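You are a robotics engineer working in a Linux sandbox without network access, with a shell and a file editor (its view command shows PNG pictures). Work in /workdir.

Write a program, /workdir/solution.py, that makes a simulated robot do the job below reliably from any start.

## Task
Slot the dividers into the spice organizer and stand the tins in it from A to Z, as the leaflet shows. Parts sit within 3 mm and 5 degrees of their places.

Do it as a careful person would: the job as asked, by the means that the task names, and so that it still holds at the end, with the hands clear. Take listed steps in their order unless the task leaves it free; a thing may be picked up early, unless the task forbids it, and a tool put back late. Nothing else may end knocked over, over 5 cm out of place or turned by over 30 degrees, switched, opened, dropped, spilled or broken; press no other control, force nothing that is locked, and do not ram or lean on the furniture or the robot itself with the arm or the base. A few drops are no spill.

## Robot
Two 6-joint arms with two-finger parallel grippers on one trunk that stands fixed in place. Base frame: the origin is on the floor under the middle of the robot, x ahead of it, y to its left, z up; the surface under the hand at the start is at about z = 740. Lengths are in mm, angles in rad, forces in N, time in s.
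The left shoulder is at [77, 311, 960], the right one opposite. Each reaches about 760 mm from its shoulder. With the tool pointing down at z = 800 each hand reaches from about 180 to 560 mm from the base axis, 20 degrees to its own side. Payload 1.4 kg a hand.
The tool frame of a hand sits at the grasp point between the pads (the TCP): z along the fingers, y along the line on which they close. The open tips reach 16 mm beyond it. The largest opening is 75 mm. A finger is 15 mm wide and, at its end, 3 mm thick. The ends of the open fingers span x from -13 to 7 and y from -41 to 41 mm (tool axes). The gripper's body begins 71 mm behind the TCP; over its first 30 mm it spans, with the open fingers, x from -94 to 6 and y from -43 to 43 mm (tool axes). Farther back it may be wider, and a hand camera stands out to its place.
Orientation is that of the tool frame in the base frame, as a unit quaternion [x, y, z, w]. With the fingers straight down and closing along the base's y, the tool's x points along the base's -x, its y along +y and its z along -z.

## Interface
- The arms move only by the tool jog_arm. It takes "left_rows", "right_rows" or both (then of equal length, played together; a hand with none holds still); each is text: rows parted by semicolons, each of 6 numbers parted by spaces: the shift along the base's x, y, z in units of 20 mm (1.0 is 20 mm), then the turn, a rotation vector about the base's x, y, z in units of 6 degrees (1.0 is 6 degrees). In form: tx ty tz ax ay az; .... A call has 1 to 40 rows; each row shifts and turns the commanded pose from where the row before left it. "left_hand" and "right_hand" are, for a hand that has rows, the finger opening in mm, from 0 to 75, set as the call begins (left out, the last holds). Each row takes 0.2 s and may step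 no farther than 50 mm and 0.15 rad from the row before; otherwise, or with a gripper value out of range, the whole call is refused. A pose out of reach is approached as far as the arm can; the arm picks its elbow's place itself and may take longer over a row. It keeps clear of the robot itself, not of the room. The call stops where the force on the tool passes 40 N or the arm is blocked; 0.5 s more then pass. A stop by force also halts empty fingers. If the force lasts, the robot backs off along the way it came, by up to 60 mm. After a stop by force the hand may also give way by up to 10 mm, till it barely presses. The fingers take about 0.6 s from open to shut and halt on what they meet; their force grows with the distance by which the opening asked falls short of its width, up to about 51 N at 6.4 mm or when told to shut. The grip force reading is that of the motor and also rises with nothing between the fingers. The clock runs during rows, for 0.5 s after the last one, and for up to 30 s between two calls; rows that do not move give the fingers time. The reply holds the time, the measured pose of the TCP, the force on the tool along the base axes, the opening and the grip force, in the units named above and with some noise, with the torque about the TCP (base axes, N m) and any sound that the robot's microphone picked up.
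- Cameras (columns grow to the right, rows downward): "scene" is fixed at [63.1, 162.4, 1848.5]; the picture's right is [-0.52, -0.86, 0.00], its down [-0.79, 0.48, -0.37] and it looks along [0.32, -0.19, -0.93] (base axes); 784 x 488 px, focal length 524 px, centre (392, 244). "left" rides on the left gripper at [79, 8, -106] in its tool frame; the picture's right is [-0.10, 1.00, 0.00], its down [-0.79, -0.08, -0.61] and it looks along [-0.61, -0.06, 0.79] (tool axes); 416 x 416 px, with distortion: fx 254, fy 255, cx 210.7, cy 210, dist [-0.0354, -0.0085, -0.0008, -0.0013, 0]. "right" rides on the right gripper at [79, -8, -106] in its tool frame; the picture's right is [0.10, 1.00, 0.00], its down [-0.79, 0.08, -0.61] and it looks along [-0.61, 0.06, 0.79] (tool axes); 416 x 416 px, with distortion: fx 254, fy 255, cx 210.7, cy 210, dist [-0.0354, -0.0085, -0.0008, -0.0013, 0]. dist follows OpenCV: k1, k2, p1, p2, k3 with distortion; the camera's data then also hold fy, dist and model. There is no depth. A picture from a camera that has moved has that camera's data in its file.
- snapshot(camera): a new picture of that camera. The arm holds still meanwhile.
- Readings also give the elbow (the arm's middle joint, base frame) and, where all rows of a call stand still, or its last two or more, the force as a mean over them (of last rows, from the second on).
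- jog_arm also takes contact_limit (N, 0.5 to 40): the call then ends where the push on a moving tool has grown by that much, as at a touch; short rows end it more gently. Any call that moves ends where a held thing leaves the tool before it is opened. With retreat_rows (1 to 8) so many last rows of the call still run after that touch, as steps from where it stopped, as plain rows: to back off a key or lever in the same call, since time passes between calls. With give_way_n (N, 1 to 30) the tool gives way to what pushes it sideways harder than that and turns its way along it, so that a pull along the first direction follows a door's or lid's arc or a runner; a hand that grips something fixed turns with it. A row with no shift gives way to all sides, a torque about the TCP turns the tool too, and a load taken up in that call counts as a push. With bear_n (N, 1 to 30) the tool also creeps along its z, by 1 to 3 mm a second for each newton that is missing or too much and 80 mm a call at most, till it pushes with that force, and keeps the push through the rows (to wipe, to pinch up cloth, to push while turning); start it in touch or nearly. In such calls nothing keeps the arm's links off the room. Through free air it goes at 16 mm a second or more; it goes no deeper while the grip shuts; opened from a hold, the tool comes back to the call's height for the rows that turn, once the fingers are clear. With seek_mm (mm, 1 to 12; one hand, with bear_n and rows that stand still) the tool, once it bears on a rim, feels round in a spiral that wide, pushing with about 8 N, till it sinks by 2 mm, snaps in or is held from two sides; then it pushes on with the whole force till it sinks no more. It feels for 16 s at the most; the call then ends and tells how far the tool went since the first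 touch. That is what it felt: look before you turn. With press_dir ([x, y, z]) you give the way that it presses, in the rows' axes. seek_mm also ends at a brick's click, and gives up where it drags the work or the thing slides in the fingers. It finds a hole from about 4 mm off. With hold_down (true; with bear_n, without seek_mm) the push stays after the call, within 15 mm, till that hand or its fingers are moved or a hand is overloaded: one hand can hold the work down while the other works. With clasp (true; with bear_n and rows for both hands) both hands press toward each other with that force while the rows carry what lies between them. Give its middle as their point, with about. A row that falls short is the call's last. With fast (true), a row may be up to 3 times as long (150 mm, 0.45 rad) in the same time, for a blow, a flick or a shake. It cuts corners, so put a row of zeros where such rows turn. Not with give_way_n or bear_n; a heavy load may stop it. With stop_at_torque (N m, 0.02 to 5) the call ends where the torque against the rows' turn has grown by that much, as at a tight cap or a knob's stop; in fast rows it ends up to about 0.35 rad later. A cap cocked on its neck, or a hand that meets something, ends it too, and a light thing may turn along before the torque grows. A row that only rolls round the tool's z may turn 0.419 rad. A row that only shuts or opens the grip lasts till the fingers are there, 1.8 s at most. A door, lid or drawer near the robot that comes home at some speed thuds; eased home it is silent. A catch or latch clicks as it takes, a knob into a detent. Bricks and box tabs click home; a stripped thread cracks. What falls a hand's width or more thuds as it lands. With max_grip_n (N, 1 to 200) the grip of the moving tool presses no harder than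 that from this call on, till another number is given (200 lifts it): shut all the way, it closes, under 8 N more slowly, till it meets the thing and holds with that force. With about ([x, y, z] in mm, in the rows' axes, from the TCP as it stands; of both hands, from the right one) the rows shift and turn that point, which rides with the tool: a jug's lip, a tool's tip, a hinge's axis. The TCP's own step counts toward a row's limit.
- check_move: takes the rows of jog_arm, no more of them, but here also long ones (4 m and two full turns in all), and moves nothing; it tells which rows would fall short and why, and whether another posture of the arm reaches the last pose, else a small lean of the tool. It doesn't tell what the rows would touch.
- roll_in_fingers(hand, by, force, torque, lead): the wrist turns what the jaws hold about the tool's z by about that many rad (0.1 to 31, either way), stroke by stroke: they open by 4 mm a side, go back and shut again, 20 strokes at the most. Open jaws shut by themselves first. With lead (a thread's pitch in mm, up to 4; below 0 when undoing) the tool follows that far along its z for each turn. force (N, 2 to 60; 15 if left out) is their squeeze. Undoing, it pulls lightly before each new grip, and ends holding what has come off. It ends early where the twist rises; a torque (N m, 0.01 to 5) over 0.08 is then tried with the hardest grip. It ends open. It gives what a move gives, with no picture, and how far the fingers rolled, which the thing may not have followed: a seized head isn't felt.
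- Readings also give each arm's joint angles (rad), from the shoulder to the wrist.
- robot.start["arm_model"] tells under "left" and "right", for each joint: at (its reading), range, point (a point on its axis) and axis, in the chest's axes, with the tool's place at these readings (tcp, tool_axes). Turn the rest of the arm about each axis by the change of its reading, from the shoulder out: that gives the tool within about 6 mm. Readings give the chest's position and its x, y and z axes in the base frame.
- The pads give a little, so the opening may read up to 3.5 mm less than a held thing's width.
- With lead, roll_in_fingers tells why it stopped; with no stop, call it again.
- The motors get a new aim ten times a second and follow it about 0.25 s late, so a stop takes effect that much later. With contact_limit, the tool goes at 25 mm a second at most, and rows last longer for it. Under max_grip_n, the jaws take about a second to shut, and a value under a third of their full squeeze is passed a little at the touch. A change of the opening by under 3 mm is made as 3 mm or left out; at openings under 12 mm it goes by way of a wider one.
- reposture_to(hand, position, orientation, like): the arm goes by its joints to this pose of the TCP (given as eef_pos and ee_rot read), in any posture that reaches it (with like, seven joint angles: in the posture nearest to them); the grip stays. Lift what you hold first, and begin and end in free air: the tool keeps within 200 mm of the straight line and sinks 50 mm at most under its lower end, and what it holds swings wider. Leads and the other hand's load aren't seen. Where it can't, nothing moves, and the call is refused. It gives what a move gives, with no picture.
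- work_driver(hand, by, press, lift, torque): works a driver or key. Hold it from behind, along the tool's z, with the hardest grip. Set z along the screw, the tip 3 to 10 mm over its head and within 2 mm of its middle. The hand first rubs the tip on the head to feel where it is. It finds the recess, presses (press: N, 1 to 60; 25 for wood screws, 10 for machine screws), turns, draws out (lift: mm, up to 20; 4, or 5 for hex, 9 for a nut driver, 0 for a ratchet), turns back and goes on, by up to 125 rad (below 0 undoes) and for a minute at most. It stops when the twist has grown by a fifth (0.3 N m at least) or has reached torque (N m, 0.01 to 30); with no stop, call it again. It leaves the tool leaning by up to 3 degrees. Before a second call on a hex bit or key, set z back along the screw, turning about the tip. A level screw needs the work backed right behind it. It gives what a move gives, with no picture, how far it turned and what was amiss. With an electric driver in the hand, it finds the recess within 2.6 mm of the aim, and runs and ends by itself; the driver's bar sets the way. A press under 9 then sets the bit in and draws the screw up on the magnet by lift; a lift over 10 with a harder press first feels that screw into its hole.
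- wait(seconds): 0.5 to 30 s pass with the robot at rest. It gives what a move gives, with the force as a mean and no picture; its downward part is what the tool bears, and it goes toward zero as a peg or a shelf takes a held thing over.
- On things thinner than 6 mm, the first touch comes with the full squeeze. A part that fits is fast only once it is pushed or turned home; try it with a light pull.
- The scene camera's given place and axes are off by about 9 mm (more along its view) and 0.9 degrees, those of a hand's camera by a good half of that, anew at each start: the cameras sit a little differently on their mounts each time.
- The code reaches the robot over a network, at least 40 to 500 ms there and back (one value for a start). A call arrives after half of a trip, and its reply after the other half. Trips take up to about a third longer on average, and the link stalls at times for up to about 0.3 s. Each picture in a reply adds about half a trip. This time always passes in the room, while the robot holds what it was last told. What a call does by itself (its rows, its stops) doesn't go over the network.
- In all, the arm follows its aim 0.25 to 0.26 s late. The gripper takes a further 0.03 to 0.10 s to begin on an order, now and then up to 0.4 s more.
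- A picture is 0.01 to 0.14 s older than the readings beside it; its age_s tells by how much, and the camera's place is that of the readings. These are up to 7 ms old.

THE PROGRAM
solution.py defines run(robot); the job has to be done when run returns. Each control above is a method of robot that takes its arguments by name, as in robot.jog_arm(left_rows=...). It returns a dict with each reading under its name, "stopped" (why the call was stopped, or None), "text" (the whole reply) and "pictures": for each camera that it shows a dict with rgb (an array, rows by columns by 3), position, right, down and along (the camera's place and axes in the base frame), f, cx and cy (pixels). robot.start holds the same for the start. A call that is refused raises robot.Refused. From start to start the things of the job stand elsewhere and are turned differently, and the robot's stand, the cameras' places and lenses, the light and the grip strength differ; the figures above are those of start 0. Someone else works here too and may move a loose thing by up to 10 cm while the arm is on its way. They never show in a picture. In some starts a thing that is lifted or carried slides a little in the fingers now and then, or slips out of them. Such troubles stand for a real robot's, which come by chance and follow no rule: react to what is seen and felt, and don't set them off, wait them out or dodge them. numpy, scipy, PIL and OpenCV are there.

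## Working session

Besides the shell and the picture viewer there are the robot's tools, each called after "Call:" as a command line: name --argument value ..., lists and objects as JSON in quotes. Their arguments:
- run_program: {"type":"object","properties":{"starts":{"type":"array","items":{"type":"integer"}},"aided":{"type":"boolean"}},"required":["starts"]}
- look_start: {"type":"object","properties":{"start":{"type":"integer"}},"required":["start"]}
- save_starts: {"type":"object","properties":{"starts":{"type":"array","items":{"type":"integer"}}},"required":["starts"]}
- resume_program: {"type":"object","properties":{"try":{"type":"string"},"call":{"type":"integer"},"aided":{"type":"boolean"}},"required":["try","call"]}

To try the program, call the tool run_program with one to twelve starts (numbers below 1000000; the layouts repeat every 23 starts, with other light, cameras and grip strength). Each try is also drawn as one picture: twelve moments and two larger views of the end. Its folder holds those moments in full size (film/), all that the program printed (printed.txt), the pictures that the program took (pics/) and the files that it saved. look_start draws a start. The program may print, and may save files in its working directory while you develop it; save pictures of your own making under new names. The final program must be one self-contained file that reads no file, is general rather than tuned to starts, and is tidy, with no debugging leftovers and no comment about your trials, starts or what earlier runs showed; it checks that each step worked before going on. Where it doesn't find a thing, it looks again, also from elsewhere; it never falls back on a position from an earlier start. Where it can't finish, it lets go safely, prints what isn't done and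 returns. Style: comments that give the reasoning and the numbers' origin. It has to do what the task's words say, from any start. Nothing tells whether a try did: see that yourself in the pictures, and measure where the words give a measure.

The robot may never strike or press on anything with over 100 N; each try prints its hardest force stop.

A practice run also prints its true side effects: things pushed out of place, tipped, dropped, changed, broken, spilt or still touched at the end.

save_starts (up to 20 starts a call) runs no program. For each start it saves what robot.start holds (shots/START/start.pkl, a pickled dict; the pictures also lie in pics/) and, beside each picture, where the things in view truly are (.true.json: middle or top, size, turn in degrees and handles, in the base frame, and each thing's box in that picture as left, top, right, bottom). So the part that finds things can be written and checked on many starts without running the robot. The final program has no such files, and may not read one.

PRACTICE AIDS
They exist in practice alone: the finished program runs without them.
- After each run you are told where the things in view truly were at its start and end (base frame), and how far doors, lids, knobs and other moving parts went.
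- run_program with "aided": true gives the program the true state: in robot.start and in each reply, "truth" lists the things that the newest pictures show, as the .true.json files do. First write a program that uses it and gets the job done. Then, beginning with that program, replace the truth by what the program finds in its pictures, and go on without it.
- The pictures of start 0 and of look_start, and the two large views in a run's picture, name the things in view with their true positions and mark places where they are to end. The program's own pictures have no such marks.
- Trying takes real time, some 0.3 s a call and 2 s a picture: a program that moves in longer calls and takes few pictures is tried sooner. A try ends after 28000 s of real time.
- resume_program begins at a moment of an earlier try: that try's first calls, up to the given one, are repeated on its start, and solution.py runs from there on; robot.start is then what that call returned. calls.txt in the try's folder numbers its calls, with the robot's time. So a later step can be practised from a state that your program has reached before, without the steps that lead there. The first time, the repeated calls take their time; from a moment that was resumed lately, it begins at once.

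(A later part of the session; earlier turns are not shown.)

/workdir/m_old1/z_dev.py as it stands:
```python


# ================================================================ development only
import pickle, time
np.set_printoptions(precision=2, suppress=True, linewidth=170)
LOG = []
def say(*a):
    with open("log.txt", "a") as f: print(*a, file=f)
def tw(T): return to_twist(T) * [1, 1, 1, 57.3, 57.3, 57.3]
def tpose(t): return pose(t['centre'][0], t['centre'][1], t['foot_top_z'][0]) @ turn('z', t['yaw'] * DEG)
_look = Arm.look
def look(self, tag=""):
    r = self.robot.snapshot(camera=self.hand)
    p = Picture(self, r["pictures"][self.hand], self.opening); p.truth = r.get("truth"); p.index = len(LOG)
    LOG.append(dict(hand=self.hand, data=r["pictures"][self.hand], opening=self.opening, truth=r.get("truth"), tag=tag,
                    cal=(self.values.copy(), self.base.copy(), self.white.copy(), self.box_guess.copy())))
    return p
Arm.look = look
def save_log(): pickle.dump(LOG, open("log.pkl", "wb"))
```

```bash
cd /workdir && ls && wc -l m/*.py && cat mk.sh && cat x8.py && cat lg.sh
```

```text
cal.pkl
cands.pkl
dv.py
e1.py
e2.py
e3.py
e4.py
ed.py
ev.py
fits.pkl
fits2.pkl
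hd.py
lay.py
layouts.pkl
lg.sh
m
m_old1
m_old2
mk.sh
pics
pv.py
runs
shots
solution.py
src
start0
sv.py
t1.py
t10.py
t11.py
t12.py
t13.py
t14.py
t15.py
t16.py
t17.py
t18.py
t19.py
t2.py
t20.py
t21.py
t22.py
t23.py
t24.py
t25.py
t26.py
t27.py
t28.py
t29.py
t3.py
t30.py
t31.py
t32.py
t33.py
t34.py
t35.py
t36.py
t37.py
t38.py
t4.py
t40.py
t41.py
t42.py
t43.py
t44.py
t45.py
t46.py
t47.py
t48.py
t49.py
t5.py
t50.py
t51.py
t52.py
t53.py
t54.py
t55.py
t56.py
t57.py
t58.py
t59.py
t6.py
t60.py
t61.py
t62.py
t63.py
t64.py
t65.py
t66.py
t67.py
t68.py
t69.py
t7.py
t8.py
t9.py
th.sh
tr.py
v
x1.py
x10.py
x11.py
x2.py
x3.py
x4.py
x5.py
x6.py
x7.py
x8.py
x9.py
z.py
    40 m/a_head.py
   151 m/b_geom.py
   397 m/c_vision.py
   140 m/d_calib.py
   147 m/e_find.py
    61 m/e_misc.py
   189 m/e_tins.py
   149 m/f_plan.py
   214 m/g_motion.py
   187 m/h_survey.py
   224 m/i_take.py
   146 m/j_divider.py
   228 m/k_main.py
    62 m/z_dev.py
  2335 total
#!/bin/bash
# mk.sh extra.py : development build
cd /workdir; cat m/[a-y]_*.py m/z_dev.py "$@" > solution.py
import glob
def main(robot):
    robot.n=N0
    arms,bench=restore(robot,glob.glob(f'/workdir/runs/{RUN}*/cp{N0}.pkl')[0])
    work(arms,bench)
    for a in arms: a.park()
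#!/bin/bash
# lg.sh RUN [pattern]: condensed log
for d in /workdir/runs/$1*; do echo "== $d"; grep -E "${2:-CAL|LINEUP|plate|PLAN|RESULT|TROUBLE|Error|!!}" $d/log.txt | cut -c1-190; grep -A12 Traceback $d/printed.txt | cut -c1-200; done
```

```bash
cd /workdir && cat m/a_head.py m/b_geom.py m/k_main.py
```

```text
"""Assemble the spice organizer: five short dividers, the long one, then twelve tins from A to Z.

The joint readings are several degrees off, so each arm first calibrates itself on the organizer.
After that every grasp and every placing is aimed from a close picture of the hand's own camera.
Lengths are in mm. Poses are 4 x 4 matrices; "world" is the robot's base frame.
"""
from contextlib import suppress
from copy import copy
from dataclasses import dataclass, field
from itertools import product

import cv2
import numpy as np
from scipy.ndimage import gaussian_filter1d, maximum_filter
from scipy.optimize import linear_sum_assignment
from scipy.spatial.transform import Rotation

DEG = np.pi / 180

# ---------------------------------------------------------------- the kit, as measured in pictures

TABLE_Z = 740.0                  # from the task; the calibration refines it
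TRAY_FLOOR = 4.0                 # things on a tray stand this much higher

# The organizer's frame lies on the table: x along its length, the name plate on the -y wall.
BOX_HALF = np.array([171.8, 61.8])
BOX_RIM, BOX_FLOOR, BOX_FEET = 49.0, 8.8, 1.9
BOX_WALL, GROOVE_DEPTH, GROOVE_HALF = 5.0, 4.3, 2.8
SLOT_DEPTH = BOX_RIM - BOX_FLOOR
CELL = 55.0                      # spacing of the grooves and of the cells
GROOVES = CELL * np.arange(-2, 3)

# A divider's frame lies at the middle of its lower edge, x along it.
SHORT_HALF, LONG_HALF, DIVIDER_HEIGHT, DIVIDER_HALF = 56.5, 166.5, 40.0, 2.5
NOTCH_HALF = 3.2

# A tin's frame lies at the middle of its foot.
TIN_RADIUS, TIN_HEIGHT = 20.0, 70.0

CRUISE_Z = TABLE_Z + BOX_FLOOR + TIN_HEIGHT + 20     # whatever travels stays above this height


# ---------------------------------------------------------------- poses and the arm's kinematics

def pose(x=0.0, y=0.0, z=0.0):
    """A pure shift; arrays give a stack of poses."""
    x, y, z = np.broadcast_arrays(x, y, z)
    result = np.tile(np.eye(4), x.shape + (1, 1))
    result[..., :3, 3] = np.stack([x, y, z], -1)
    return result


def turn(axis, angle):
    """A turn about the axis "x", "y" or "z"; an array of angles gives a stack of poses."""
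    i, j = {"x": (1, 2), "y": (2, 0), "z": (0, 1)}[axis]
    result = np.tile(np.eye(4), np.shape(angle) + (1, 1))
    result[..., i, i] = result[..., j, j] = np.cos(angle)
    result[..., j, i] = np.sin(angle)
    result[..., i, j] = -np.sin(angle)
    return result


def frame(rotation, position):
    result = np.eye(4)
    result[:3, :3], result[:3, 3] = rotation, position
    return result


def inverse(a):
    return frame(a[:3, :3].T, -a[:3, :3].T @ a[:3, 3])


def apply(a, points):
    """Points carried by a pose, or by each pose of a stack."""
    points = np.asarray(points, float)
    shift = a[..., :3, 3] if a.ndim == 2 else a[..., None, :3, 3]
    return points @ np.swapaxes(a[..., :3, :3], -1, -2) + shift


def from_twist(twist):
    """The pose of a twist: a shift followed by a rotation vector."""
    return frame(Rotation.from_rotvec(twist[3:]).as_matrix(), twist[:3])


def to_twist(a):
    return np.r_[a[:3, 3], Rotation.from_matrix(a[:3, :3]).as_rotvec()]


def adjoint(a):
    """The matrix that rewrites a small twist from the frame a into its parent frame."""
    result = np.zeros((6, 6))
    result[:3, :3] = result[3:, 3:] = a[:3, :3]
    result[:3, 3:] = np.cross(a[:3, 3], a[:3, :3].T).T
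    return result


def heading_of(a):
    return np.arctan2(a[1, 0], a[0, 0])


def lies(a):
    return a[2, 2] < 0.7


def levelled(a):
    """The same place and heading, standing quite upright; what lies is left as it is."""
    return a if lies(a) else pose(*a[:3, 3]) @ turn("z", heading_of(a))


def wrapped(angle, period=2 * np.pi):
    return (angle + period / 2) % period - period / 2


FINGERS_DOWN = np.diag([-1.0, 1.0, -1.0, 1.0])


def hand_pose(position, yaw, lean):
    """A tool pose whose fingers point down and lean towards yaw; the camera trails behind."""
    return pose(*np.moveaxis(np.asarray(position, float), -1, 0)) @ turn("z", yaw) @ turn("y", -lean) @ FINGERS_DOWN


def yaw_of(tool):
    return np.arctan2(-tool[0, 1], tool[1, 1])


def lean_of(tool):
    return np.arccos(np.clip(-tool[2, 2], -1, 1))


# Link lengths and joint ranges as robot.start["arm_model"] gives them, with the joints counted from
# an upright upper arm, a level forearm and fingers straight down.
SIDE = {"left": 1, "right": -1}
SHOULDER_OFFSET, UPPER_ARM, FOREARM, WRIST = 20.0, 264.0, (245.0, 60.0), 74.0
WRIST_TO_TOOL = pose(-44.0, 0.0, -166.3) @ FINGERS_DOWN
JOINT_AXES = "zyyyxz"
JOINT_LOW = np.array([-2.5, -1.536, -1.25, -3.107, -1.535, -2.059])     # the elbow stays a little bent
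JOINT_HIGH = np.array([2.5, 2.059, 1.483, -0.035, 1.535, 2.059])


def shoulder(hand):
    return np.array([60.0, 300.0 * SIDE[hand], 960.0])


def joint_frames(hand, joints):
    """The frame of each of the six joints."""
    links = (shoulder(hand), (SHOULDER_OFFSET, 0, 0), (0, 0, UPPER_ARM), (FOREARM[0], 0, FOREARM[1]),
             (0, 0, -WRIST), (0, 0, 0))
    frames, current = [], np.eye(4)
    for link, axis, angle in zip(links, JOINT_AXES, np.moveaxis(joints, -1, 0)):
        current = current @ pose(*link) @ turn(axis, angle)
        frames.append(current)
    return frames


def forward(hand, joints):
    return joint_frames(hand, joints)[-1] @ WRIST_TO_TOOL


def joints_for(hand, tool):
    """Joint angles for a tool pose or a stack of them; NaN where it is too far."""
    wrist = tool @ inverse(WRIST_TO_TOOL)
    x, y, z = np.moveaxis(wrist[..., :3, 3] - shoulder(hand), -1, 0)
    swing = np.arctan2(y, x)
    rest = turn("z", -swing) @ wrist
    pitch = np.arctan2(rest[..., 0, 2], rest[..., 2, 2])
    out = np.hypot(x, y) + WRIST * np.sin(pitch) - SHOULDER_OFFSET
    up = z + WRIST * np.cos(pitch)
    forearm = np.hypot(*FOREARM)
    cosine = (out ** 2 + up ** 2 - UPPER_ARM ** 2 - forearm ** 2) / (2 * UPPER_ARM * forearm)
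    bend = np.arccos(np.where(np.abs(cosine) <= 1, cosine, np.nan))
    lift = np.arctan2(out, up) - np.arctan2(forearm * np.sin(bend), UPPER_ARM + forearm * np.cos(bend))
    elbow = bend - np.arctan2(*FOREARM)
    return np.stack([swing, lift, elbow, pitch - lift - elbow, -np.arcsin(np.clip(rest[..., 1, 2], -1, 1)),
                     np.arctan2(rest[..., 1, 0], rest[..., 1, 1])], -1)


def joint_room(joints):
    """How far (rad) the joint nearest to its limit is from it; negative if out of range."""
    return np.nan_to_num(np.minimum(joints - JOINT_LOW, JOINT_HIGH - joints), nan=-1.0).min(-1)


def gravity_torques(frames):
    """The weight's torque (N m) on each joint, from rough masses (kg) and centres of the links."""
    links = ((1, 1.2, (0, 0, 132)), (2, 1.0, (120, 0, 55)), (3, 0.45, (0, 0, -55)), (4, 0.35, (0, 0, -10)),
             (5, 0.7, (-5, 0, -80)))
    torques = np.zeros(6)
    for joint, (at, axis) in enumerate(zip(frames, JOINT_AXES)):
        arm = sum(mass * (apply(frames[link], centre) - at[:3, 3]) for link, mass, centre in links if link >= joint)
        direction = at[:3, "xyz".index(axis)]
        torques[joint] = 9.81e-3 * (arm[0] * direction[1] - arm[1] * direction[0])
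    return torques


# ---------------------------------------------------------------- choosing hand, grip and way

@dataclass
class Handling:
    """How one kind of part is held."""
    grips: np.ndarray            # tool poses in the part's frame
    costs: np.ndarray            # how awkward each grip is in itself
    yaws: np.ndarray             # the turns about its upright that leave it the same
    wide: float                  # the opening in the open
    narrow: float                # the opening in the organizer
    moves: list                  # the poses through which it goes on its way in, from its place


def divider_handling(shape, offsets):
    offsets, leans = np.array(list(product(offsets, range(0, 46, 5)))).T
    moves = [over_slot(shape.half[0], stop) for stops in threading(shape.half[0]) for stop in stops]
    return Handling(np.array([grip_at(x, 25, lean) for x, lean in zip(offsets, leans)]),
                    np.abs(offsets) / 10 + ((leans - 10) / 25) ** 2, np.array([0, np.pi]), 20, 14, moves)


def tin_handling():
    """Grips as x, z, lean and cost. The pads go 13 mm below the lid, so that the tips stay above the dividers."""
    grips = [(0, 57, lean, (lean / 35) ** 2) for lean in range(0, 66, 5)]
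    # At the end of the reach, only a grip high up on the lid keeps the camera off the table.
    grips += [(0, 63, 69, 5), (4, 63, 69, 7), (0, 67, 73, 8), (4, 67, 73, 10)]
    # A lying tin can be taken with the camera over its lid and stood up, or by its middle and laid down another way.
    grips += [(0, 55, lean, 3) for lean in (-45, -52)] + [(0, 35, lean, 2) for lean in (-90, -70, 90, 110, 125)]
    return Handling(np.array([grip_at(*grip[:3]) for grip in grips]), np.array(grips)[:, 3],
                    np.arange(0, 360, 7.5) * DEG, 56, 48, [])


# A short divider is best held by its middle. The long one is held between two of the short ones.
HANDLING = {SHORT_SHAPE: divider_handling(SHORT_SHAPE, (0, 15, 28)),
            LONG_SHAPE: divider_handling(LONG_SHAPE, (-22, -27, -32, 23, 28, 33)), TIN_SHAPE: tin_handling()}
RELAY_COST = 6.0                 # for setting a part down on the way


def bare_spots(bench, part, half, headings, most):
    """Places between the arms on which something with these half sides could stand clear of all but the part."""
    grid, room = bench.bare
    things = np.array([other.pose[:2, 3] for other in bench.parts if other.pose is not None] + [bench.box[:2, 3]])
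    along = np.linspace(-1, 1, 9)[:, None] * [half[0] - half[1], 0, 0]
    points = grid[::3, ::3][(room[::3, ::3] > 20) & (grid[::3, ::3, 0] > min(things[:, 0].min(), 300))]
    spots, solids = [], bench.solids(but=[part])
    for point in sorted(points, key=lambda point: max(np.linalg.norm(point - shoulder(hand)) for hand in SIDE)):
        if len(spots) < most and all(apart(pose(*point), spot) > 40 for spot in spots):
            for spot in pose(*point) @ turn("z", np.array(headings) * DEG):
                foot = apply(spot, along)
                cells = np.clip(np.rint((foot - grid[0, 0])[:, :2] / BARE_STEP).astype(int), 0, np.array(room.shape) - 1)
                if min(room[tuple(cells.T)].min(), *(solid.distance(foot).min() - 12 for solid in solids)) > half[1] + 10:
                    spots.append(spot)
    return spots


def relay_spots(bench, part):
    """Poses in which the part could be put down on its way."""
    if part.shape is not TIN_SHAPE:
        return bare_spots(bench, part, part.shape.half, range(0, 180, 30), 16)
    lying = bare_spots(bench, part, (TIN_HEIGHT / 2, TIN_RADIUS + 10), range(0, 360, 60), 16 * lies(part.pose))
    return bare_spots(bench, part, part.shape.half, [0], 16) + [spot @ LYING for spot in lying]


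@dataclass
class Move:
    cost: float
    arm: Arm
    grip: np.ndarray
    start: np.ndarray            # the part's pose, turned so that the grip fits it
    goal: np.ndarray             # the same where it is to stand next
    final: bool = True           # whether that is in the organizer


def plan(arms, bench, part, home):
    """The cheapest next move: straight to the part's place, or first to a spot from which it gets there."""
    how, solids = HANDLING[part.shape], bench.solids(but=[part])

    def costs_at(place, moves=()):
        opening = how.narrow if within(bench.box, BOX_HALF, place[:3, 3]) else how.wide
        return [grip_costs(arm, place, how.yaws, how.grips, opening, solids, moves) for arm in arms]

    def cheapest(taking, placing):
        costs = [first + then + how.costs for (first, _), (then, _) in zip(taking, placing)]
        k, grip = np.unravel_index(np.argmin(costs), np.shape(costs))
        return Move(costs[k][grip], arms[k], how.grips[grip], taking[k][1][grip], placing[k][1][grip])

    taking, placing = costs_at(part.pose), costs_at(bench.box @ home, how.moves)
    for arm, (costs, _) in zip(arms, taking):
        if any(holder.part is part for holder in arms):          # then hand and grip are given
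            costs[:] = np.inf
        if arm.part is part:
            costs[np.argmin([np.linalg.norm(to_twist(arm.held @ grip) * [1, 1, 1, 99, 99, 99]) for grip in how.grips])] = 0
    best = cheapest(taking, placing)
    relays = [costs_at(spot) for spot in relay_spots(bench, part)] if best.cost > RELAY_COST + 2 else []
    direct = [cheapest(there, placing).cost for there in relays]
    for there, cost in zip(relays, direct):
        twice = RELAY_COST + min(cheapest(there, further).cost + rest for further, rest in zip(relays, direct))
        move = cheapest(taking, there)
        move.cost, move.final = move.cost + RELAY_COST + min(cost, twice), False
        best = min(best, move, key=lambda option: option.cost)
    if not np.isfinite(best.cost):
        raise Trouble(f"neither arm can bring the {part.name} to its place")
    say('PLAN', part.name, best.arm.hand, 'lean', round(np.arctan2(-best.grip[0, 2], -best.grip[2, 2]) / DEG), 'x', apply(best.grip, PAD)[0].round(), 'cost', round(best.cost, 1), best.final or (best.goal[:2, 3], lies(best.goal)), part.pose[:2, 3])
    return best


# ---------------------------------------------------------------- the job

def advance(arms, bench, part, home):
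    """Make the next move that brings a part to its place in the organizer."""
    how, move = HANDLING[part.shape], plan(arms, bench, part, home)
    home = inverse(bench.box) @ move.goal
    if part.home is None:
        if move.arm.part is None:
            inside = within(bench.box, BOX_HALF, part.pose[:3, 3])
            take(move.arm, part, move.start, move.grip, how.narrow if inside else how.wide)
        if not move.final:
            return set_down(move.arm, move.goal, how.wide)
        if part.shape is not TIN_SHAPE:
            return slot_in(move.arm, home, how.narrow)
        stand_in(move.arm, home, how.narrow)
        if lean_of(move.grip) > 27 * DEG:        # then the next move finds a steeper view of it
            return
    centre(move.arm, part, home, move.grip, how.narrow)


def bring(arms, bench, part, home):
    """Bring a part to its place in the organizer. After any trouble, look again and choose anew."""
    trouble = None
    for _ in range(12):
        try:
            for arm in arms if trouble else ():
                arm.rise()
            if isinstance(trouble, BoxMoved):
                find_box_again(arms, bench)
            trouble = None
            if part.lost:
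                search(arms, bench, part)
            advance(arms, bench, part, home)
        except Trouble as new:
            trouble = new
            print(trouble)
            say('TROUBLE', trouble)
        if part.done or isinstance(trouble, Missing):
            break
    put_away(arms, bench)


def put_away(arms, bench):
    """Stand whatever a hand still holds on a bare spot that it reaches."""
    for arm in arms:
        for spot in relay_spots(bench, arm.part) if arm.part else ():
            if arm.part is not None:
                how = HANDLING[arm.part.shape]
                (cost,), (place,) = grip_costs(arm, spot, how.yaws, inverse(arm.held)[None], how.wide, bench.solids(but=[arm.part]))
                if np.isfinite(cost):
                    with suppress(Trouble):
                        set_down(arm, place, how.wide)


def steps_of(bench):
    """The name of each part with its place in the organizer's frame, in the leaflet's order."""
    grooves = [pose(x, 0, BOX_FLOOR) @ turn("z", np.pi / 2) for x in GROOVES]
    grooves.sort(key=lambda home: -(bench.box @ home)[1, 3])
    # Seen from the name plate, A to G fill the back row and M to T the front row, from left to right.
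    cells = [pose(CELL * column, CELL * row, BOX_FLOOR) for row in (0.5, -0.5) for column in np.arange(-2.5, 3)]
    return list(zip([part.name for part in bench.parts], grooves + [pose(z=BOX_FLOOR)] + cells))


def open_steps(bench):
    return [(name, home) for name, home in steps_of(bench)
            if not any(part.name == name and part.done and apart(part.home, home) < 10 for part in bench.parts)]


def assemble(arms, bench):
    """Take the open steps in their order. All that follows needs the dividers, but no tin needs another."""
    for name, home in open_steps(bench):
        alike = [part for part in bench.parts if part.name == name]
        part = min(alike, key=lambda part: (part.done, part.lost, part.lost or part.pose[0, 3]))
        checkpoint(arms, part.name)
        bring(arms, bench, part, home)
        if not part.done: say('TROUBLE GIVEN UP', part.name)
        if not part.done and part.shape is not TIN_SHAPE:
            raise Trouble(f"the {part.name} is not in")


def set_up(robot):
    bench = Bench()
    bench.parts = ([Part("short divider", SHORT_SHAPE) for _ in GROOVES] + [Part("long divider", LONG_SHAPE)]
                   + [Part(f"{spice} tin", TIN_SHAPE) for spice in SPICES])
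    arms = [Arm(robot, hand, bench) for hand in SIDE]
    arms[0].other, arms[1].other = arms[1], arms[0]
    return arms, bench


def work(arms, bench):
    """Up to four rounds, each of which does what is still open and then checks all tins."""
    for _ in range(4):
        try:
            if bench.bare is None:
                survey(arms, bench)
            assemble(arms, bench)
            checkpoint(arms, 'inspect')
            inspect(arms, bench, dict(steps_of(bench)))
            if not open_steps(bench):
                return
        except Trouble as trouble:
            print(trouble)
            say('TROUBLE ROUND', trouble)
            if isinstance(trouble, BoxMoved):
                with suppress(Trouble):
                    find_box_again(arms, bench)


def run(robot):
    arms, bench = set_up(robot)
    try:
        work(arms, bench)
    except robot.Refused as refusal:
        print(refusal)
        with suppress(robot.Refused):
            put_away(arms, bench)
    for arm in arms:
        with suppress(Trouble, robot.Refused):
            arm.park()
    missing = [part.name for part in bench.parts if not part.done]
    print("Not done: " + ", ".join(missing) if missing else "All dividers and tins are in their places.")
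```

```bash
cd /workdir && cat m/g_motion.py m/i_take.py
```

```text
# ---------------------------------------------------------------- moving an arm

class Trouble(Exception):
    """A step did not go as planned; the caller looks again and decides what to do."""


class Missing(Trouble):
    """A search of the whole table has not found a part."""


class BoxMoved(Trouble):
    """The organizer is not where it was."""


def between(start, end, shift_step, turn_step=4 * DEG):
    """Poses on the straight way from start (left out) to end."""
    shift, rotation = end[:3, 3] - start[:3, 3], to_twist(inverse(start) @ end)[3:]
    count = int(max(1, np.ceil(np.linalg.norm(shift) / shift_step), np.ceil(np.linalg.norm(rotation) / turn_step)))
    return [pose(*shift * k) @ start @ from_twist(np.r_[0, 0, 0, rotation * k]) for k in np.linspace(0, 1, count + 1)[1:]]


class Arm(Calibration):
    """One arm. All poses are true ones; the calibration turns them into what the motors are told."""

    def __init__(self, robot, hand, bench):
        super().__init__(hand)
        self.robot, self.bench, self.reply = robot, bench, robot.start
        self.command = self.reading          # rows count from the last command, not from the reading
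        self.part, self.held = None, None    # what the hand holds, and its pose in the tool frame
        self.other = None                    # the other arm

    @property
    def reading(self):
        return frame(Rotation.from_quat(self.reply[self.hand + "_ee_rot"]).as_matrix(), self.reply[self.hand + "_eef_pos"])

    @property
    def tool(self):
        """Where the tool has got to."""
        return self.tool_at(joints_for(self.hand, self.reading))

    @property
    def aim(self):
        """Where the tool was last told to be."""
        return self.tool_at(joints_for(self.hand, self.command))

    @property
    def opening(self):
        return self.reply[self.hand + "_gripper_width"]

    @property
    def force(self):
        return np.array(self.reply[self.hand + "_force"])

    def look(self):
        """A new picture, in which what the hand holds is left out."""
        picture = Picture(self, self.robot.snapshot(camera=self.hand)["pictures"][self.hand], self.opening)
        if self.part is not None:
            picture.cover_part(self.part.shape, picture.tool @ self.held)
        return picture

    def play(self, path, rest=2, opening=None, touching=False, **options):
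        """Go through a list of joint readings, then rest for some rows. Tells why it stopped early, if it did.

        In free air the next move counts from where the tool came to rest. While it is touching something
        it counts from the command, so that the soft joints keep up their push.
        """
        if not np.isfinite(path).all():
            raise Trouble(f"the {self.hand} arm cannot reach")
        commands = [self.command] + [forward(self.hand, joints) for joints in path]
        commands += commands[-1:] * rest
        if opening is not None:
            options[self.hand + "_hand"] = float(opening)
        for first in range(0, len(commands) - 1, 40):
            part = commands[first:first + 41]
            rows = [np.r_[(b[:3, 3] - a[:3, 3]) / 20, to_twist(b @ inverse(a))[3:] / (6 * DEG)]
                    for a, b in zip(part, part[1:])]
            text = "; ".join(" ".join(f"{value:.5f}" for value in row) for row in rows)
            self.reply = self.robot.jog_arm(**{self.hand + "_rows": text}, **options)
            stopped = self.reply["stopped"] or ("out of reach" in self.reply["text"] and "out of reach")
            if stopped:
                break
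        self.command = commands[-1] if touching and not stopped else self.reading
        if self.part is not None and ("left the tool" in (stopped or "") or self.opening < self.part.shape.half[1] / 2.5):
            part, self.part = self.part, None
            place = self.tool @ self.held
            part.pose, part.lost = pose(*place[:2, 3], TABLE_Z) @ turn("z", heading_of(place)), True
            raise Trouble(f"the {part.name} slipped out of the fingers")
        return stopped

    def reachable(self, tool):
        """The pose itself or, if it is a little too far, the nearest one that is not."""
        inward = shoulder(self.hand) - (tool @ inverse(WRIST_TO_TOOL))[:3, 3]
        options = pose(*np.outer(inward / np.linalg.norm(inward), np.arange(0, 15, 0.5))) @ tool
        return options[np.argmax(joint_room(self.joints_for(options)) > 0.03)]

    def line(self, stops, step):
        return [self.joints_for(self.reachable(at)) for a, b in zip(stops, stops[1:]) for at in between(a, b, step)]

    def arc(self, start, goal):
        """The way on which all joints turn evenly, so that none leaves its range; it starts and ends softly."""
        start, end = self.joints_for(start), self.joints_for(goal)
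        if not np.isfinite([start, end]).all():
            raise Trouble(f"the {self.hand} arm cannot reach")
        for count in range(1, 200):
            share = np.linspace(0, 1, count + 1)[:, None]
            path = start + (end - start) * (share - np.sin(2 * np.pi * share) / (3 * np.pi))
            tools = forward(self.hand, path)
            steps = np.abs([to_twist(inverse(a) @ b) for a, b in zip(tools, tools[1:])])
            if np.linalg.norm(steps[:, :3], axis=1).max() < 40 and np.linalg.norm(steps[:, 3:], axis=1).max() < 0.14:
                return list(path[1:])

    def slide(self, *goals, step=15.0, **options):
        """Go to each of the tool poses in a straight line."""
        return self.play(self.line([self.aim, *goals], step), **options)

    def settle(self, goal, step=8.0, tolerance=0.7):
        """Go to a pose in free air. Friction leaves the tool about 1 mm off, anew each time, so try till it is near."""
        for again in range(6):
            self.slide(goal, step=step, rest=2)
            if apart(self.tool, goal) < tolerance * (1 + again / 6):
                break

    def grip(self, opening, **options):
        return self.play([], rest=5, opening=opening, **options)

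    def spheres(self):
        """The outline of the hand and of what it holds."""
        spheres = hand_spheres(self.opening)
        if self.part is not None:
            (length, width), height = self.part.shape.half, self.part.shape.height
            points = list(product(np.linspace(-length, length, int(length / 12) + 2), (-width, width), (0, height)))
            spheres = np.vstack([spheres, np.c_[apply(self.held, points), np.zeros(len(points))]])
        return spheres

    def obstacles(self):
        """What stands on the table, and endlessly tall blocks round the other arm, its hand and its load."""
        tool, spheres = self.other.tool, self.other.spheres()
        upright = pose(*tool[:2, 3], TABLE_Z) @ turn("z", yaw_of(tool))
        centres = apply(inverse(upright) @ tool, spheres[:, :3])[:, :2]
        low, high = (centres - spheres[:, 3:]).min(0), (centres + spheres[:, 3:]).max(0)
        hand = Solid(upright @ pose(*(low + high) / 2), (high - low) / 2 + ARM_MARGIN, np.inf, 30.0)
        return self.bench.solids(but=(self.part, self.other.part)) + [hand, links_of(self.other.hand, tool)]

    def raised(self, tool, extra=0.0):
        """The pose above this one in which hand and load pass over all tins."""
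        spheres = self.spheres()
        lowest = (apply(tool, spheres[:, :3])[:, 2] - spheres[:, 3]).min()
        return self.reachable(pose(z=max(0, CRUISE_Z + extra - lowest)) @ tool)

    def drawn_in(self, tool, radius):
        """The pose turned upright and drawn back towards the shoulder, short of the leaflet."""
        out = tool[:2, 3] - shoulder(self.hand)[:2]
        heading = np.arctan2(out[1], out[0])
        yaw = heading + np.clip(wrapped(yaw_of(tool) - heading), -1.2, 1.2)
        place = shoulder(self.hand)[:2] + out * min(1, radius / np.linalg.norm(out))
        return self.raised(hand_pose([*place, tool[2, 3]], yaw, 0.6 * np.arccos(-tool[2, 2])), 25)

    def route(self, goal):
        """A way up, over and down to a tool pose, and its smallest gap: the first of a few that keeps well clear."""
        start, solids, best = self.aim, self.obstacles(), ([], -np.inf)
        for extra, radius in ((0, None), (25, None), (50, None), (0, 440), (0, 360), (0, 280)):
            stops = [self.raised(start, extra), self.raised(goal, extra)]
            if radius:
                stops[1:1] = self.drawn_in(start, radius), self.drawn_in(goal, radius)
            if joint_room(self.joints_for(np.array(stops[1:]))).min() < 0 or np.isnan(self.joints_for(stops[0])).any():
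                continue
            over = [joints for a, b in zip(stops, stops[1:]) for joints in self.arc(a, b)]
            gap = arm_clearance(self.hand, np.array([self.tool_at(joints) for joints in over]), self.spheres(), solids).min()
            if gap > best[1]:
                best = self.line([start, stops[0]], 20) + over + self.line([stops[-1], goal], 15), gap
            if gap > 14:
                break
        return best

    def travel(self, goal, make_way=True, **options):
        """Go to a tool pose through free air; the other arm makes way if need be."""
        path, gap = self.route(goal)
        if gap < 14 and make_way and self.other.part is None:
            self.other.park()
            path, gap = self.route(goal)
        if gap < 2:
            raise Trouble(f"there is no free way for the {self.hand} arm")
        stopped = self.play(path, rest=3, **options)
        if stopped:
            reached = np.argmin(np.abs(path - joints_for(self.hand, self.reading)).max(1))
            self.play(self.arc(self.aim, self.tool_at(path[max(reached - 4, 0)])))       # back off the way it came
            raise Trouble(f"the {self.hand} arm was stopped on its way: {stopped}")

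    def rise(self):
        """Go straight up until hand and load are above all tins."""
        self.slide(self.raised(self.aim), step=12)

    def polar(self, radius, inward, z, lean):
        """A tool pose that faces away from the shoulder; inward is its heading towards the other arm, in degrees."""
        yaw = -SIDE[self.hand] * inward * DEG
        position = shoulder(self.hand) * [1, 1, 0] + [radius * np.cos(yaw), radius * np.sin(yaw), z]
        return hand_pose(position, yaw, lean * DEG)

    def park(self):
        """Wait at the robot's side, out of the other arm's way."""
        rest = self.polar(250, -45, 970, 0)
        if np.linalg.norm((self.tool - rest)[:3, 3]) > 30:
            self.travel(rest, make_way=False)

    def view(self, point, distance, aside, lean):
        """A picture of the point from about this distance, aside and lean (degrees); None if it is out of reach."""
        outward = np.arctan2(*(point - shoulder(self.hand))[1::-1])
        tool = viewpoint(self, point, distance, outward + aside * DEG, lean * DEG, self.bench.solids(but=[self.part]))
        if tool is None:
            return None
        self.travel(tool, opening=None if self.part else 75)
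        return self.look()


# ---------------------------------------------------------------- taking a part and letting it go

PAD = np.array([-3.0, 0.0, 6.0])         # the middle of a finger's pad in the tool frame


def grip_at(x, z, lean):
    """The tool's pose in a part's frame that puts the pads' middle at this point, with the camera on the +x side."""
    return hand_pose([x, 0, z], np.pi, lean * DEG) @ pose(*-PAD)


def filled(picture, place, shape):
    """The share of a divider's inside that has its colour."""
    pixels = picture.pixels_of(apply(place, shape.core))[None]
    shown = picture.shows(pixels)
    return shape.likeness(picture.sample(pixels))[shown].sum() / (shown.sum() + 1)


def sight(picture, part, doubt):
    """Correct the pose of the part that is to be taken; doubt is how far off it may be."""
    round_one = part.shape is TIN_SHAPE
    spread = spread_of((doubt, doubt, min(doubt, 3)), (0.4, 0.4, 0.01 if round_one else doubt / 2))
    if round_one:
        found, fit = locate_tin(picture, part.pose, lying_spread(part.pose, doubt) if lies(part.pose) else spread)
        say('   sight', getattr(picture, 'index', ''), round(fit.share, 2), round(fit.support), tw(inverse(part.pose) @ found)[:3])
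    else:
        found, fit = locate(picture, part.pose, part.shape, spread, search=doubt > 2)
    if not round_one: say('   filled', filled(picture, found, part.shape))
    if fit.share < 0.22 or not (round_one or filled(picture, found, part.shape) > 0.4):
        part.lost = True
        raise Trouble(f"the {part.name} is not where it was")
    part.pose = levelled(found)


def check_room(arm, part, picture, tool):
    """Make sure that no tin has been put where the hand is about to go."""
    notice_tins(arm.bench, [picture])
    if clearance(tool, arm.spheres(), arm.bench.solids(but=[part])) < -2:
        raise Trouble(f"something stands in the way of the {part.name}")


def take(arm, part, place, grip, opening):
    """Grasp a part and lift it. The place is its pose, turned so that the grip fits it."""
    hover, steep = arm.raised(place @ grip), lies(place) or lean_of(grip) < 32 * DEG
    # From a hand that leans far, the camera sees the lids edge-on; so it first looks from higher up.
    first = None if steep else viewpoint(arm, apply(place, (0, 0, 50)), 200, yaw_of(hover), 25 * DEG, arm.bench.solids())
    arm.travel(hover if first is None else first, opening=opening)
    picture = arm.look()
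    part.home, part.pose = None, place
    part.lost = part.shape is TIN_SHAPE and not lies(place)      # a standing tin has to be recognised once more
    check_room(arm, part, picture, place @ grip)
    if part.lost or apart(part.pose, place) > 15:
        raise Trouble(f"the {part.name} is not where it was")
    part.pose = pose(*(part.pose - place)[:3, 3]) @ place
    if first is not None:
        arm.travel(arm.raised(part.pose @ grip))
        picture = arm.look()
    sight(picture, part, 3 if part.shape is TIN_SHAPE else 4.5)
    arm.slide(pose(z=35) @ part.pose @ grip, rest=0)
    if arm.slide(part.pose @ grip, step=8, rest=3) == "out of reach":
        # The robot keeps the hand off its own deck; the open jaws leave room to stand a little aside.
        arm.slide(pose(x=4) @ arm.aim, pose(x=4) @ part.pose @ grip, step=8, rest=3)
    sight(arm.look(), part, 2)
    seen = to_twist(inverse(part.pose) @ arm.tool @ inverse(grip))
    say('  at grasp', seen * [1, 1, 1, 57.3, 57.3, 57.3])
    arm.grip(0)
    if abs(arm.opening - 2 * part.shape.half[1] + 1) > 3:
        arm.grip(opening)
        part.lost = True
        raise Trouble(f"the fingers missed the {part.name}")
    # The jaws centre the part and turn it square; the rest stays as it was seen.
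    arm.part, arm.held = part, inverse(from_twist(seen * [1, 0, 1, 0, 1, 0]) @ grip)
    arm.slide(pose(z=14) @ arm.aim, step=3, rest=0, touching=True)
    arm.rise()


def touch_down(arm, place, deepest):
    """Lower the held part until the tool stays behind its command by more than friction explains."""
    for depth in np.arange(1, deepest + 1, 2):
        arm.slide(pose(z=-depth) @ place @ inverse(arm.held), step=2, touching=True)
        if (arm.tool - arm.aim)[2, 3] > 3:
            break
    say('  down', depth, (arm.tool - arm.aim)[:3, 3], tw(inverse(place) @ arm.tool @ arm.held))


def let_go(arm, opening, home=None):
    """Take the push off, open, and rise out of the way."""
    if np.linalg.norm((arm.tool - arm.aim)[:3, 3]) > 0.5:
        arm.slide(arm.tool, step=3, rest=0)
    part, arm.part = arm.part, None
    part.pose, part.home = levelled(arm.tool @ arm.held) if home is None else arm.bench.box @ home, home
    arm.grip(opening)
    arm.rise()


def sliding(arm, doubt):
    """The spread of a part's pose in the fingers: it can only slide and turn between the pads."""
    pad = pose(*apply(inverse(arm.held), PAD))
    if arm.part.shape is TIN_SHAPE:
        return adjoint(pad) @ spread_of((doubt, 0.5, doubt), (0.5, doubt, 0.01))
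    return adjoint(pad) @ spread_of((doubt, 0.2, doubt), (0.1, doubt * 40 / arm.part.shape.half[0], 0.05))


def gauge_tin(arm):
    """Measure how the tin sits in the fingers. Returns the picture, with the tin left out."""
    picture = arm.look().develop()
    found, fit = locate_tin(picture, picture.tool @ arm.held, sliding(arm, 3), slides=(0, 7, 14, 21))
    pad = pose(*apply(inverse(arm.held), PAD)); say('  held', getattr(picture, 'index', ''), round(fit.share, 2), round(fit.support), tw(inverse(picture.tool @ arm.held @ pad) @ found @ pad))
    arm.held = inverse(picture.tool) @ found
    picture.cover_part(TIN_SHAPE, found)
    return picture


def set_down(arm, spot, opening):
    """Put the held part on a bare spot, from which it can be taken with another grip or hand."""
    arm.travel(arm.raised(spot @ inverse(arm.held)))
    picture = gauge_tin(arm) if arm.part.shape is TIN_SHAPE else arm.look()
    check_room(arm, arm.part, picture, spot @ inverse(arm.held))
    arm.slide(*[pose(z=z) @ spot @ inverse(arm.held) for z in (60, 12)])
    arm.slide(pose(z=6) @ spot @ inverse(arm.held), step=3)
    touch_down(arm, pose(z=4) @ spot, 18)        # the spot may be on the table or on a tray
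    let_go(arm, opening)


# ---------------------------------------------------------------- standing the tins in

def stand_in(arm, home, opening):
    """Stand the held tin in its cell."""
    bench, tin = arm.bench, arm.part
    arm.travel(arm.raised(bench.box @ home @ inverse(arm.held)))
    box = locate_box(gauge_tin(arm), bench)
    bench.move_box(box)
    above = [box @ home @ pose(z=z) @ inverse(arm.held) for z in (TIN_HEIGHT + 5, SLOT_DEPTH + 8, SLOT_DEPTH - 10, 1.5)]
    arm.slide(*above[:2])
    arm.slide(above[2], step=4, touching=True)
    say('  entry', (arm.tool - arm.aim)[:3, 3])
    if (arm.tool - arm.aim)[2, 3] > 6:
        raise Trouble(f"the {tin.name} caught on the edge of its cell")
    # Pressed on the floor, the soft wrist would skid it forward; so it is let go just short of that.
    arm.settle(above[3], step=6)
    say('  down', (arm.tool - above[3])[:3, 3])
    let_go(arm, opening, home)


def tin_in_box(picture, bench, tin, box):
    """The pose in the organizer's frame of a tin that stands in its cell; None if it is not there.

    One picture tells a tin's distance only roughly. Here the floor's known height makes up for that.
    """
    outside = Partly(TIN_SHAPE, box_shape(bench, but=tin).blocks, tin.home)
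    guess = box @ pose(z=0.7) @ tin.home         # the rounded rims make the organizer appear this much too low
    found, fit = locate_tin(picture, guess, spread_of((2.5, 2.5, 0.3), (0.1, 0.1, 0.01)), outside)
    say('   inbox', getattr(picture, 'index', ''), round(fit.share, 2), round(fit.support))
    return pose(*(inverse(box) @ found - tin.home)[:2, 3]) @ tin.home if fit.share > 0.2 else None


TOLERANCE = 1.5                  # of the task's 3 mm; the rest is left for the error of measuring


def centre(arm, tin, home, grip, opening):
    """Shift a tin that stands in its cell until it is seen in the middle. The home is turned so that the grip fits it."""
    bench = arm.bench
    hover = arm.raised(bench.box @ home @ grip)
    if apart(arm.tool, hover) > 10 or abs(wrapped(yaw_of(arm.tool) - yaw_of(hover))) > 0.1:
        arm.travel(hover, opening=opening)
    bias = np.eye(4)
    for tries_left in (3, 2, 1, 0):
        picture = arm.look()
        box = locate_box(picture, bench)
        seen = tin_in_box(picture, bench, tin, box)
        if seen is None:
            tin.home, tin.lost = None, True
            raise Trouble(f"the {tin.name} does not stand in its cell")
        if tin.inspected:        # several views knew better than this one
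            bias, tin.inspected = pose(*(tin.home - seen)[:2, 3]), False
        tin.home = bias @ seen
        say('RESULT', tin.name, 3 - tries_left, (tin.home - home)[:2, 3])
        bench.move_box(box)
        tin.done = apart(tin.home, home) < (TOLERANCE if tries_left else 2.2)
        if tin.done or not tries_left:
            return
        error = (tin.home - home)[:3, 3]
        around = box @ pose(*error) @ home @ grip
        arm.slide(pose(z=25) @ around, rest=0)
        arm.settle(around, tolerance=1.5)
        # As they shut, the jaws push the tin to their middle.
        seen, tool = tin_in_box(arm.look(), bench, tin, box), arm.tool
        aside = 0 if seen is None else (inverse(tool) @ box @ seen)[1, 3]
        arm.grip(0)
        goal = pose(z=1.5) @ pose(*-box[:3, :3] @ error) @ tool @ pose(y=aside)
        arm.settle(goal, step=1, tolerance=0.5)
        say('  shift', round(aside, 1), (arm.tool - goal)[:3, 3])
        arm.grip(opening)
        arm.rise()


def inspect(arms, bench, homes):
    """Measure all tins in the organizer once more, each from both arms' sides. Homes has each tin's proper place.

    A picture tells well where a tin is across the line of sight, and along it the worse the flatter it looks.
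    """
    tins = [part for part in bench.parts if part.shape is TIN_SHAPE and part.home is not None]
    views = {tin: [] for tin in tins}
    for arm, x in product(arms, (-85, 85)):
        picture = arm.view(apply(bench.box, (x, 0, TIN_HEIGHT)), 230, 0, 5)
        box = None if picture is None else locate_box(picture, bench)
        for tin in tins if picture else ():
            lid = box @ pose(*tin.home[:3, 3]) @ pose(z=TIN_HEIGHT)
            if picture.shows(picture.pixels_of(apply(lid, ring(TIN_RADIUS, 0, TinShape.ROUND)))).all():
                views[tin].append((tin_in_box(picture, bench, tin, box), apply(inverse(lid), picture.camera[:3, 3])))
    for tin, seen in views.items():
        # The height of the lid is in doubt by 0.5 mm, which moves it along the line of sight.
        found = [(place[:2, 3], np.linalg.inv(0.1 * np.eye(2) + np.outer(*[0.5 * eye[:2] / eye[2]] * 2)) / (eye @ eye))
                 for place, eye in seen if place is not None]
        if found:
            middle = np.linalg.solve(sum(weight for _, weight in found), sum(weight @ at for at, weight in found))
            say('INSPECT', tin.name, middle - homes[tin.name][:2, 3], 'was', (tin.home - homes[tin.name])[:2, 3], len(seen), np.array([at - middle for at, _ in found]).round(1).tolist())
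            tin.home, tin.inspected = pose(*middle - tin.home[:2, 3]) @ tin.home, True
            tin.done = apart(tin.home, homes[tin.name]) < 2.0
        elif seen:
            say('INSPECT', tin.name, 'gone')
            tin.home, tin.lost, tin.done = None, True, False
    bench.move_box(bench.box)
```

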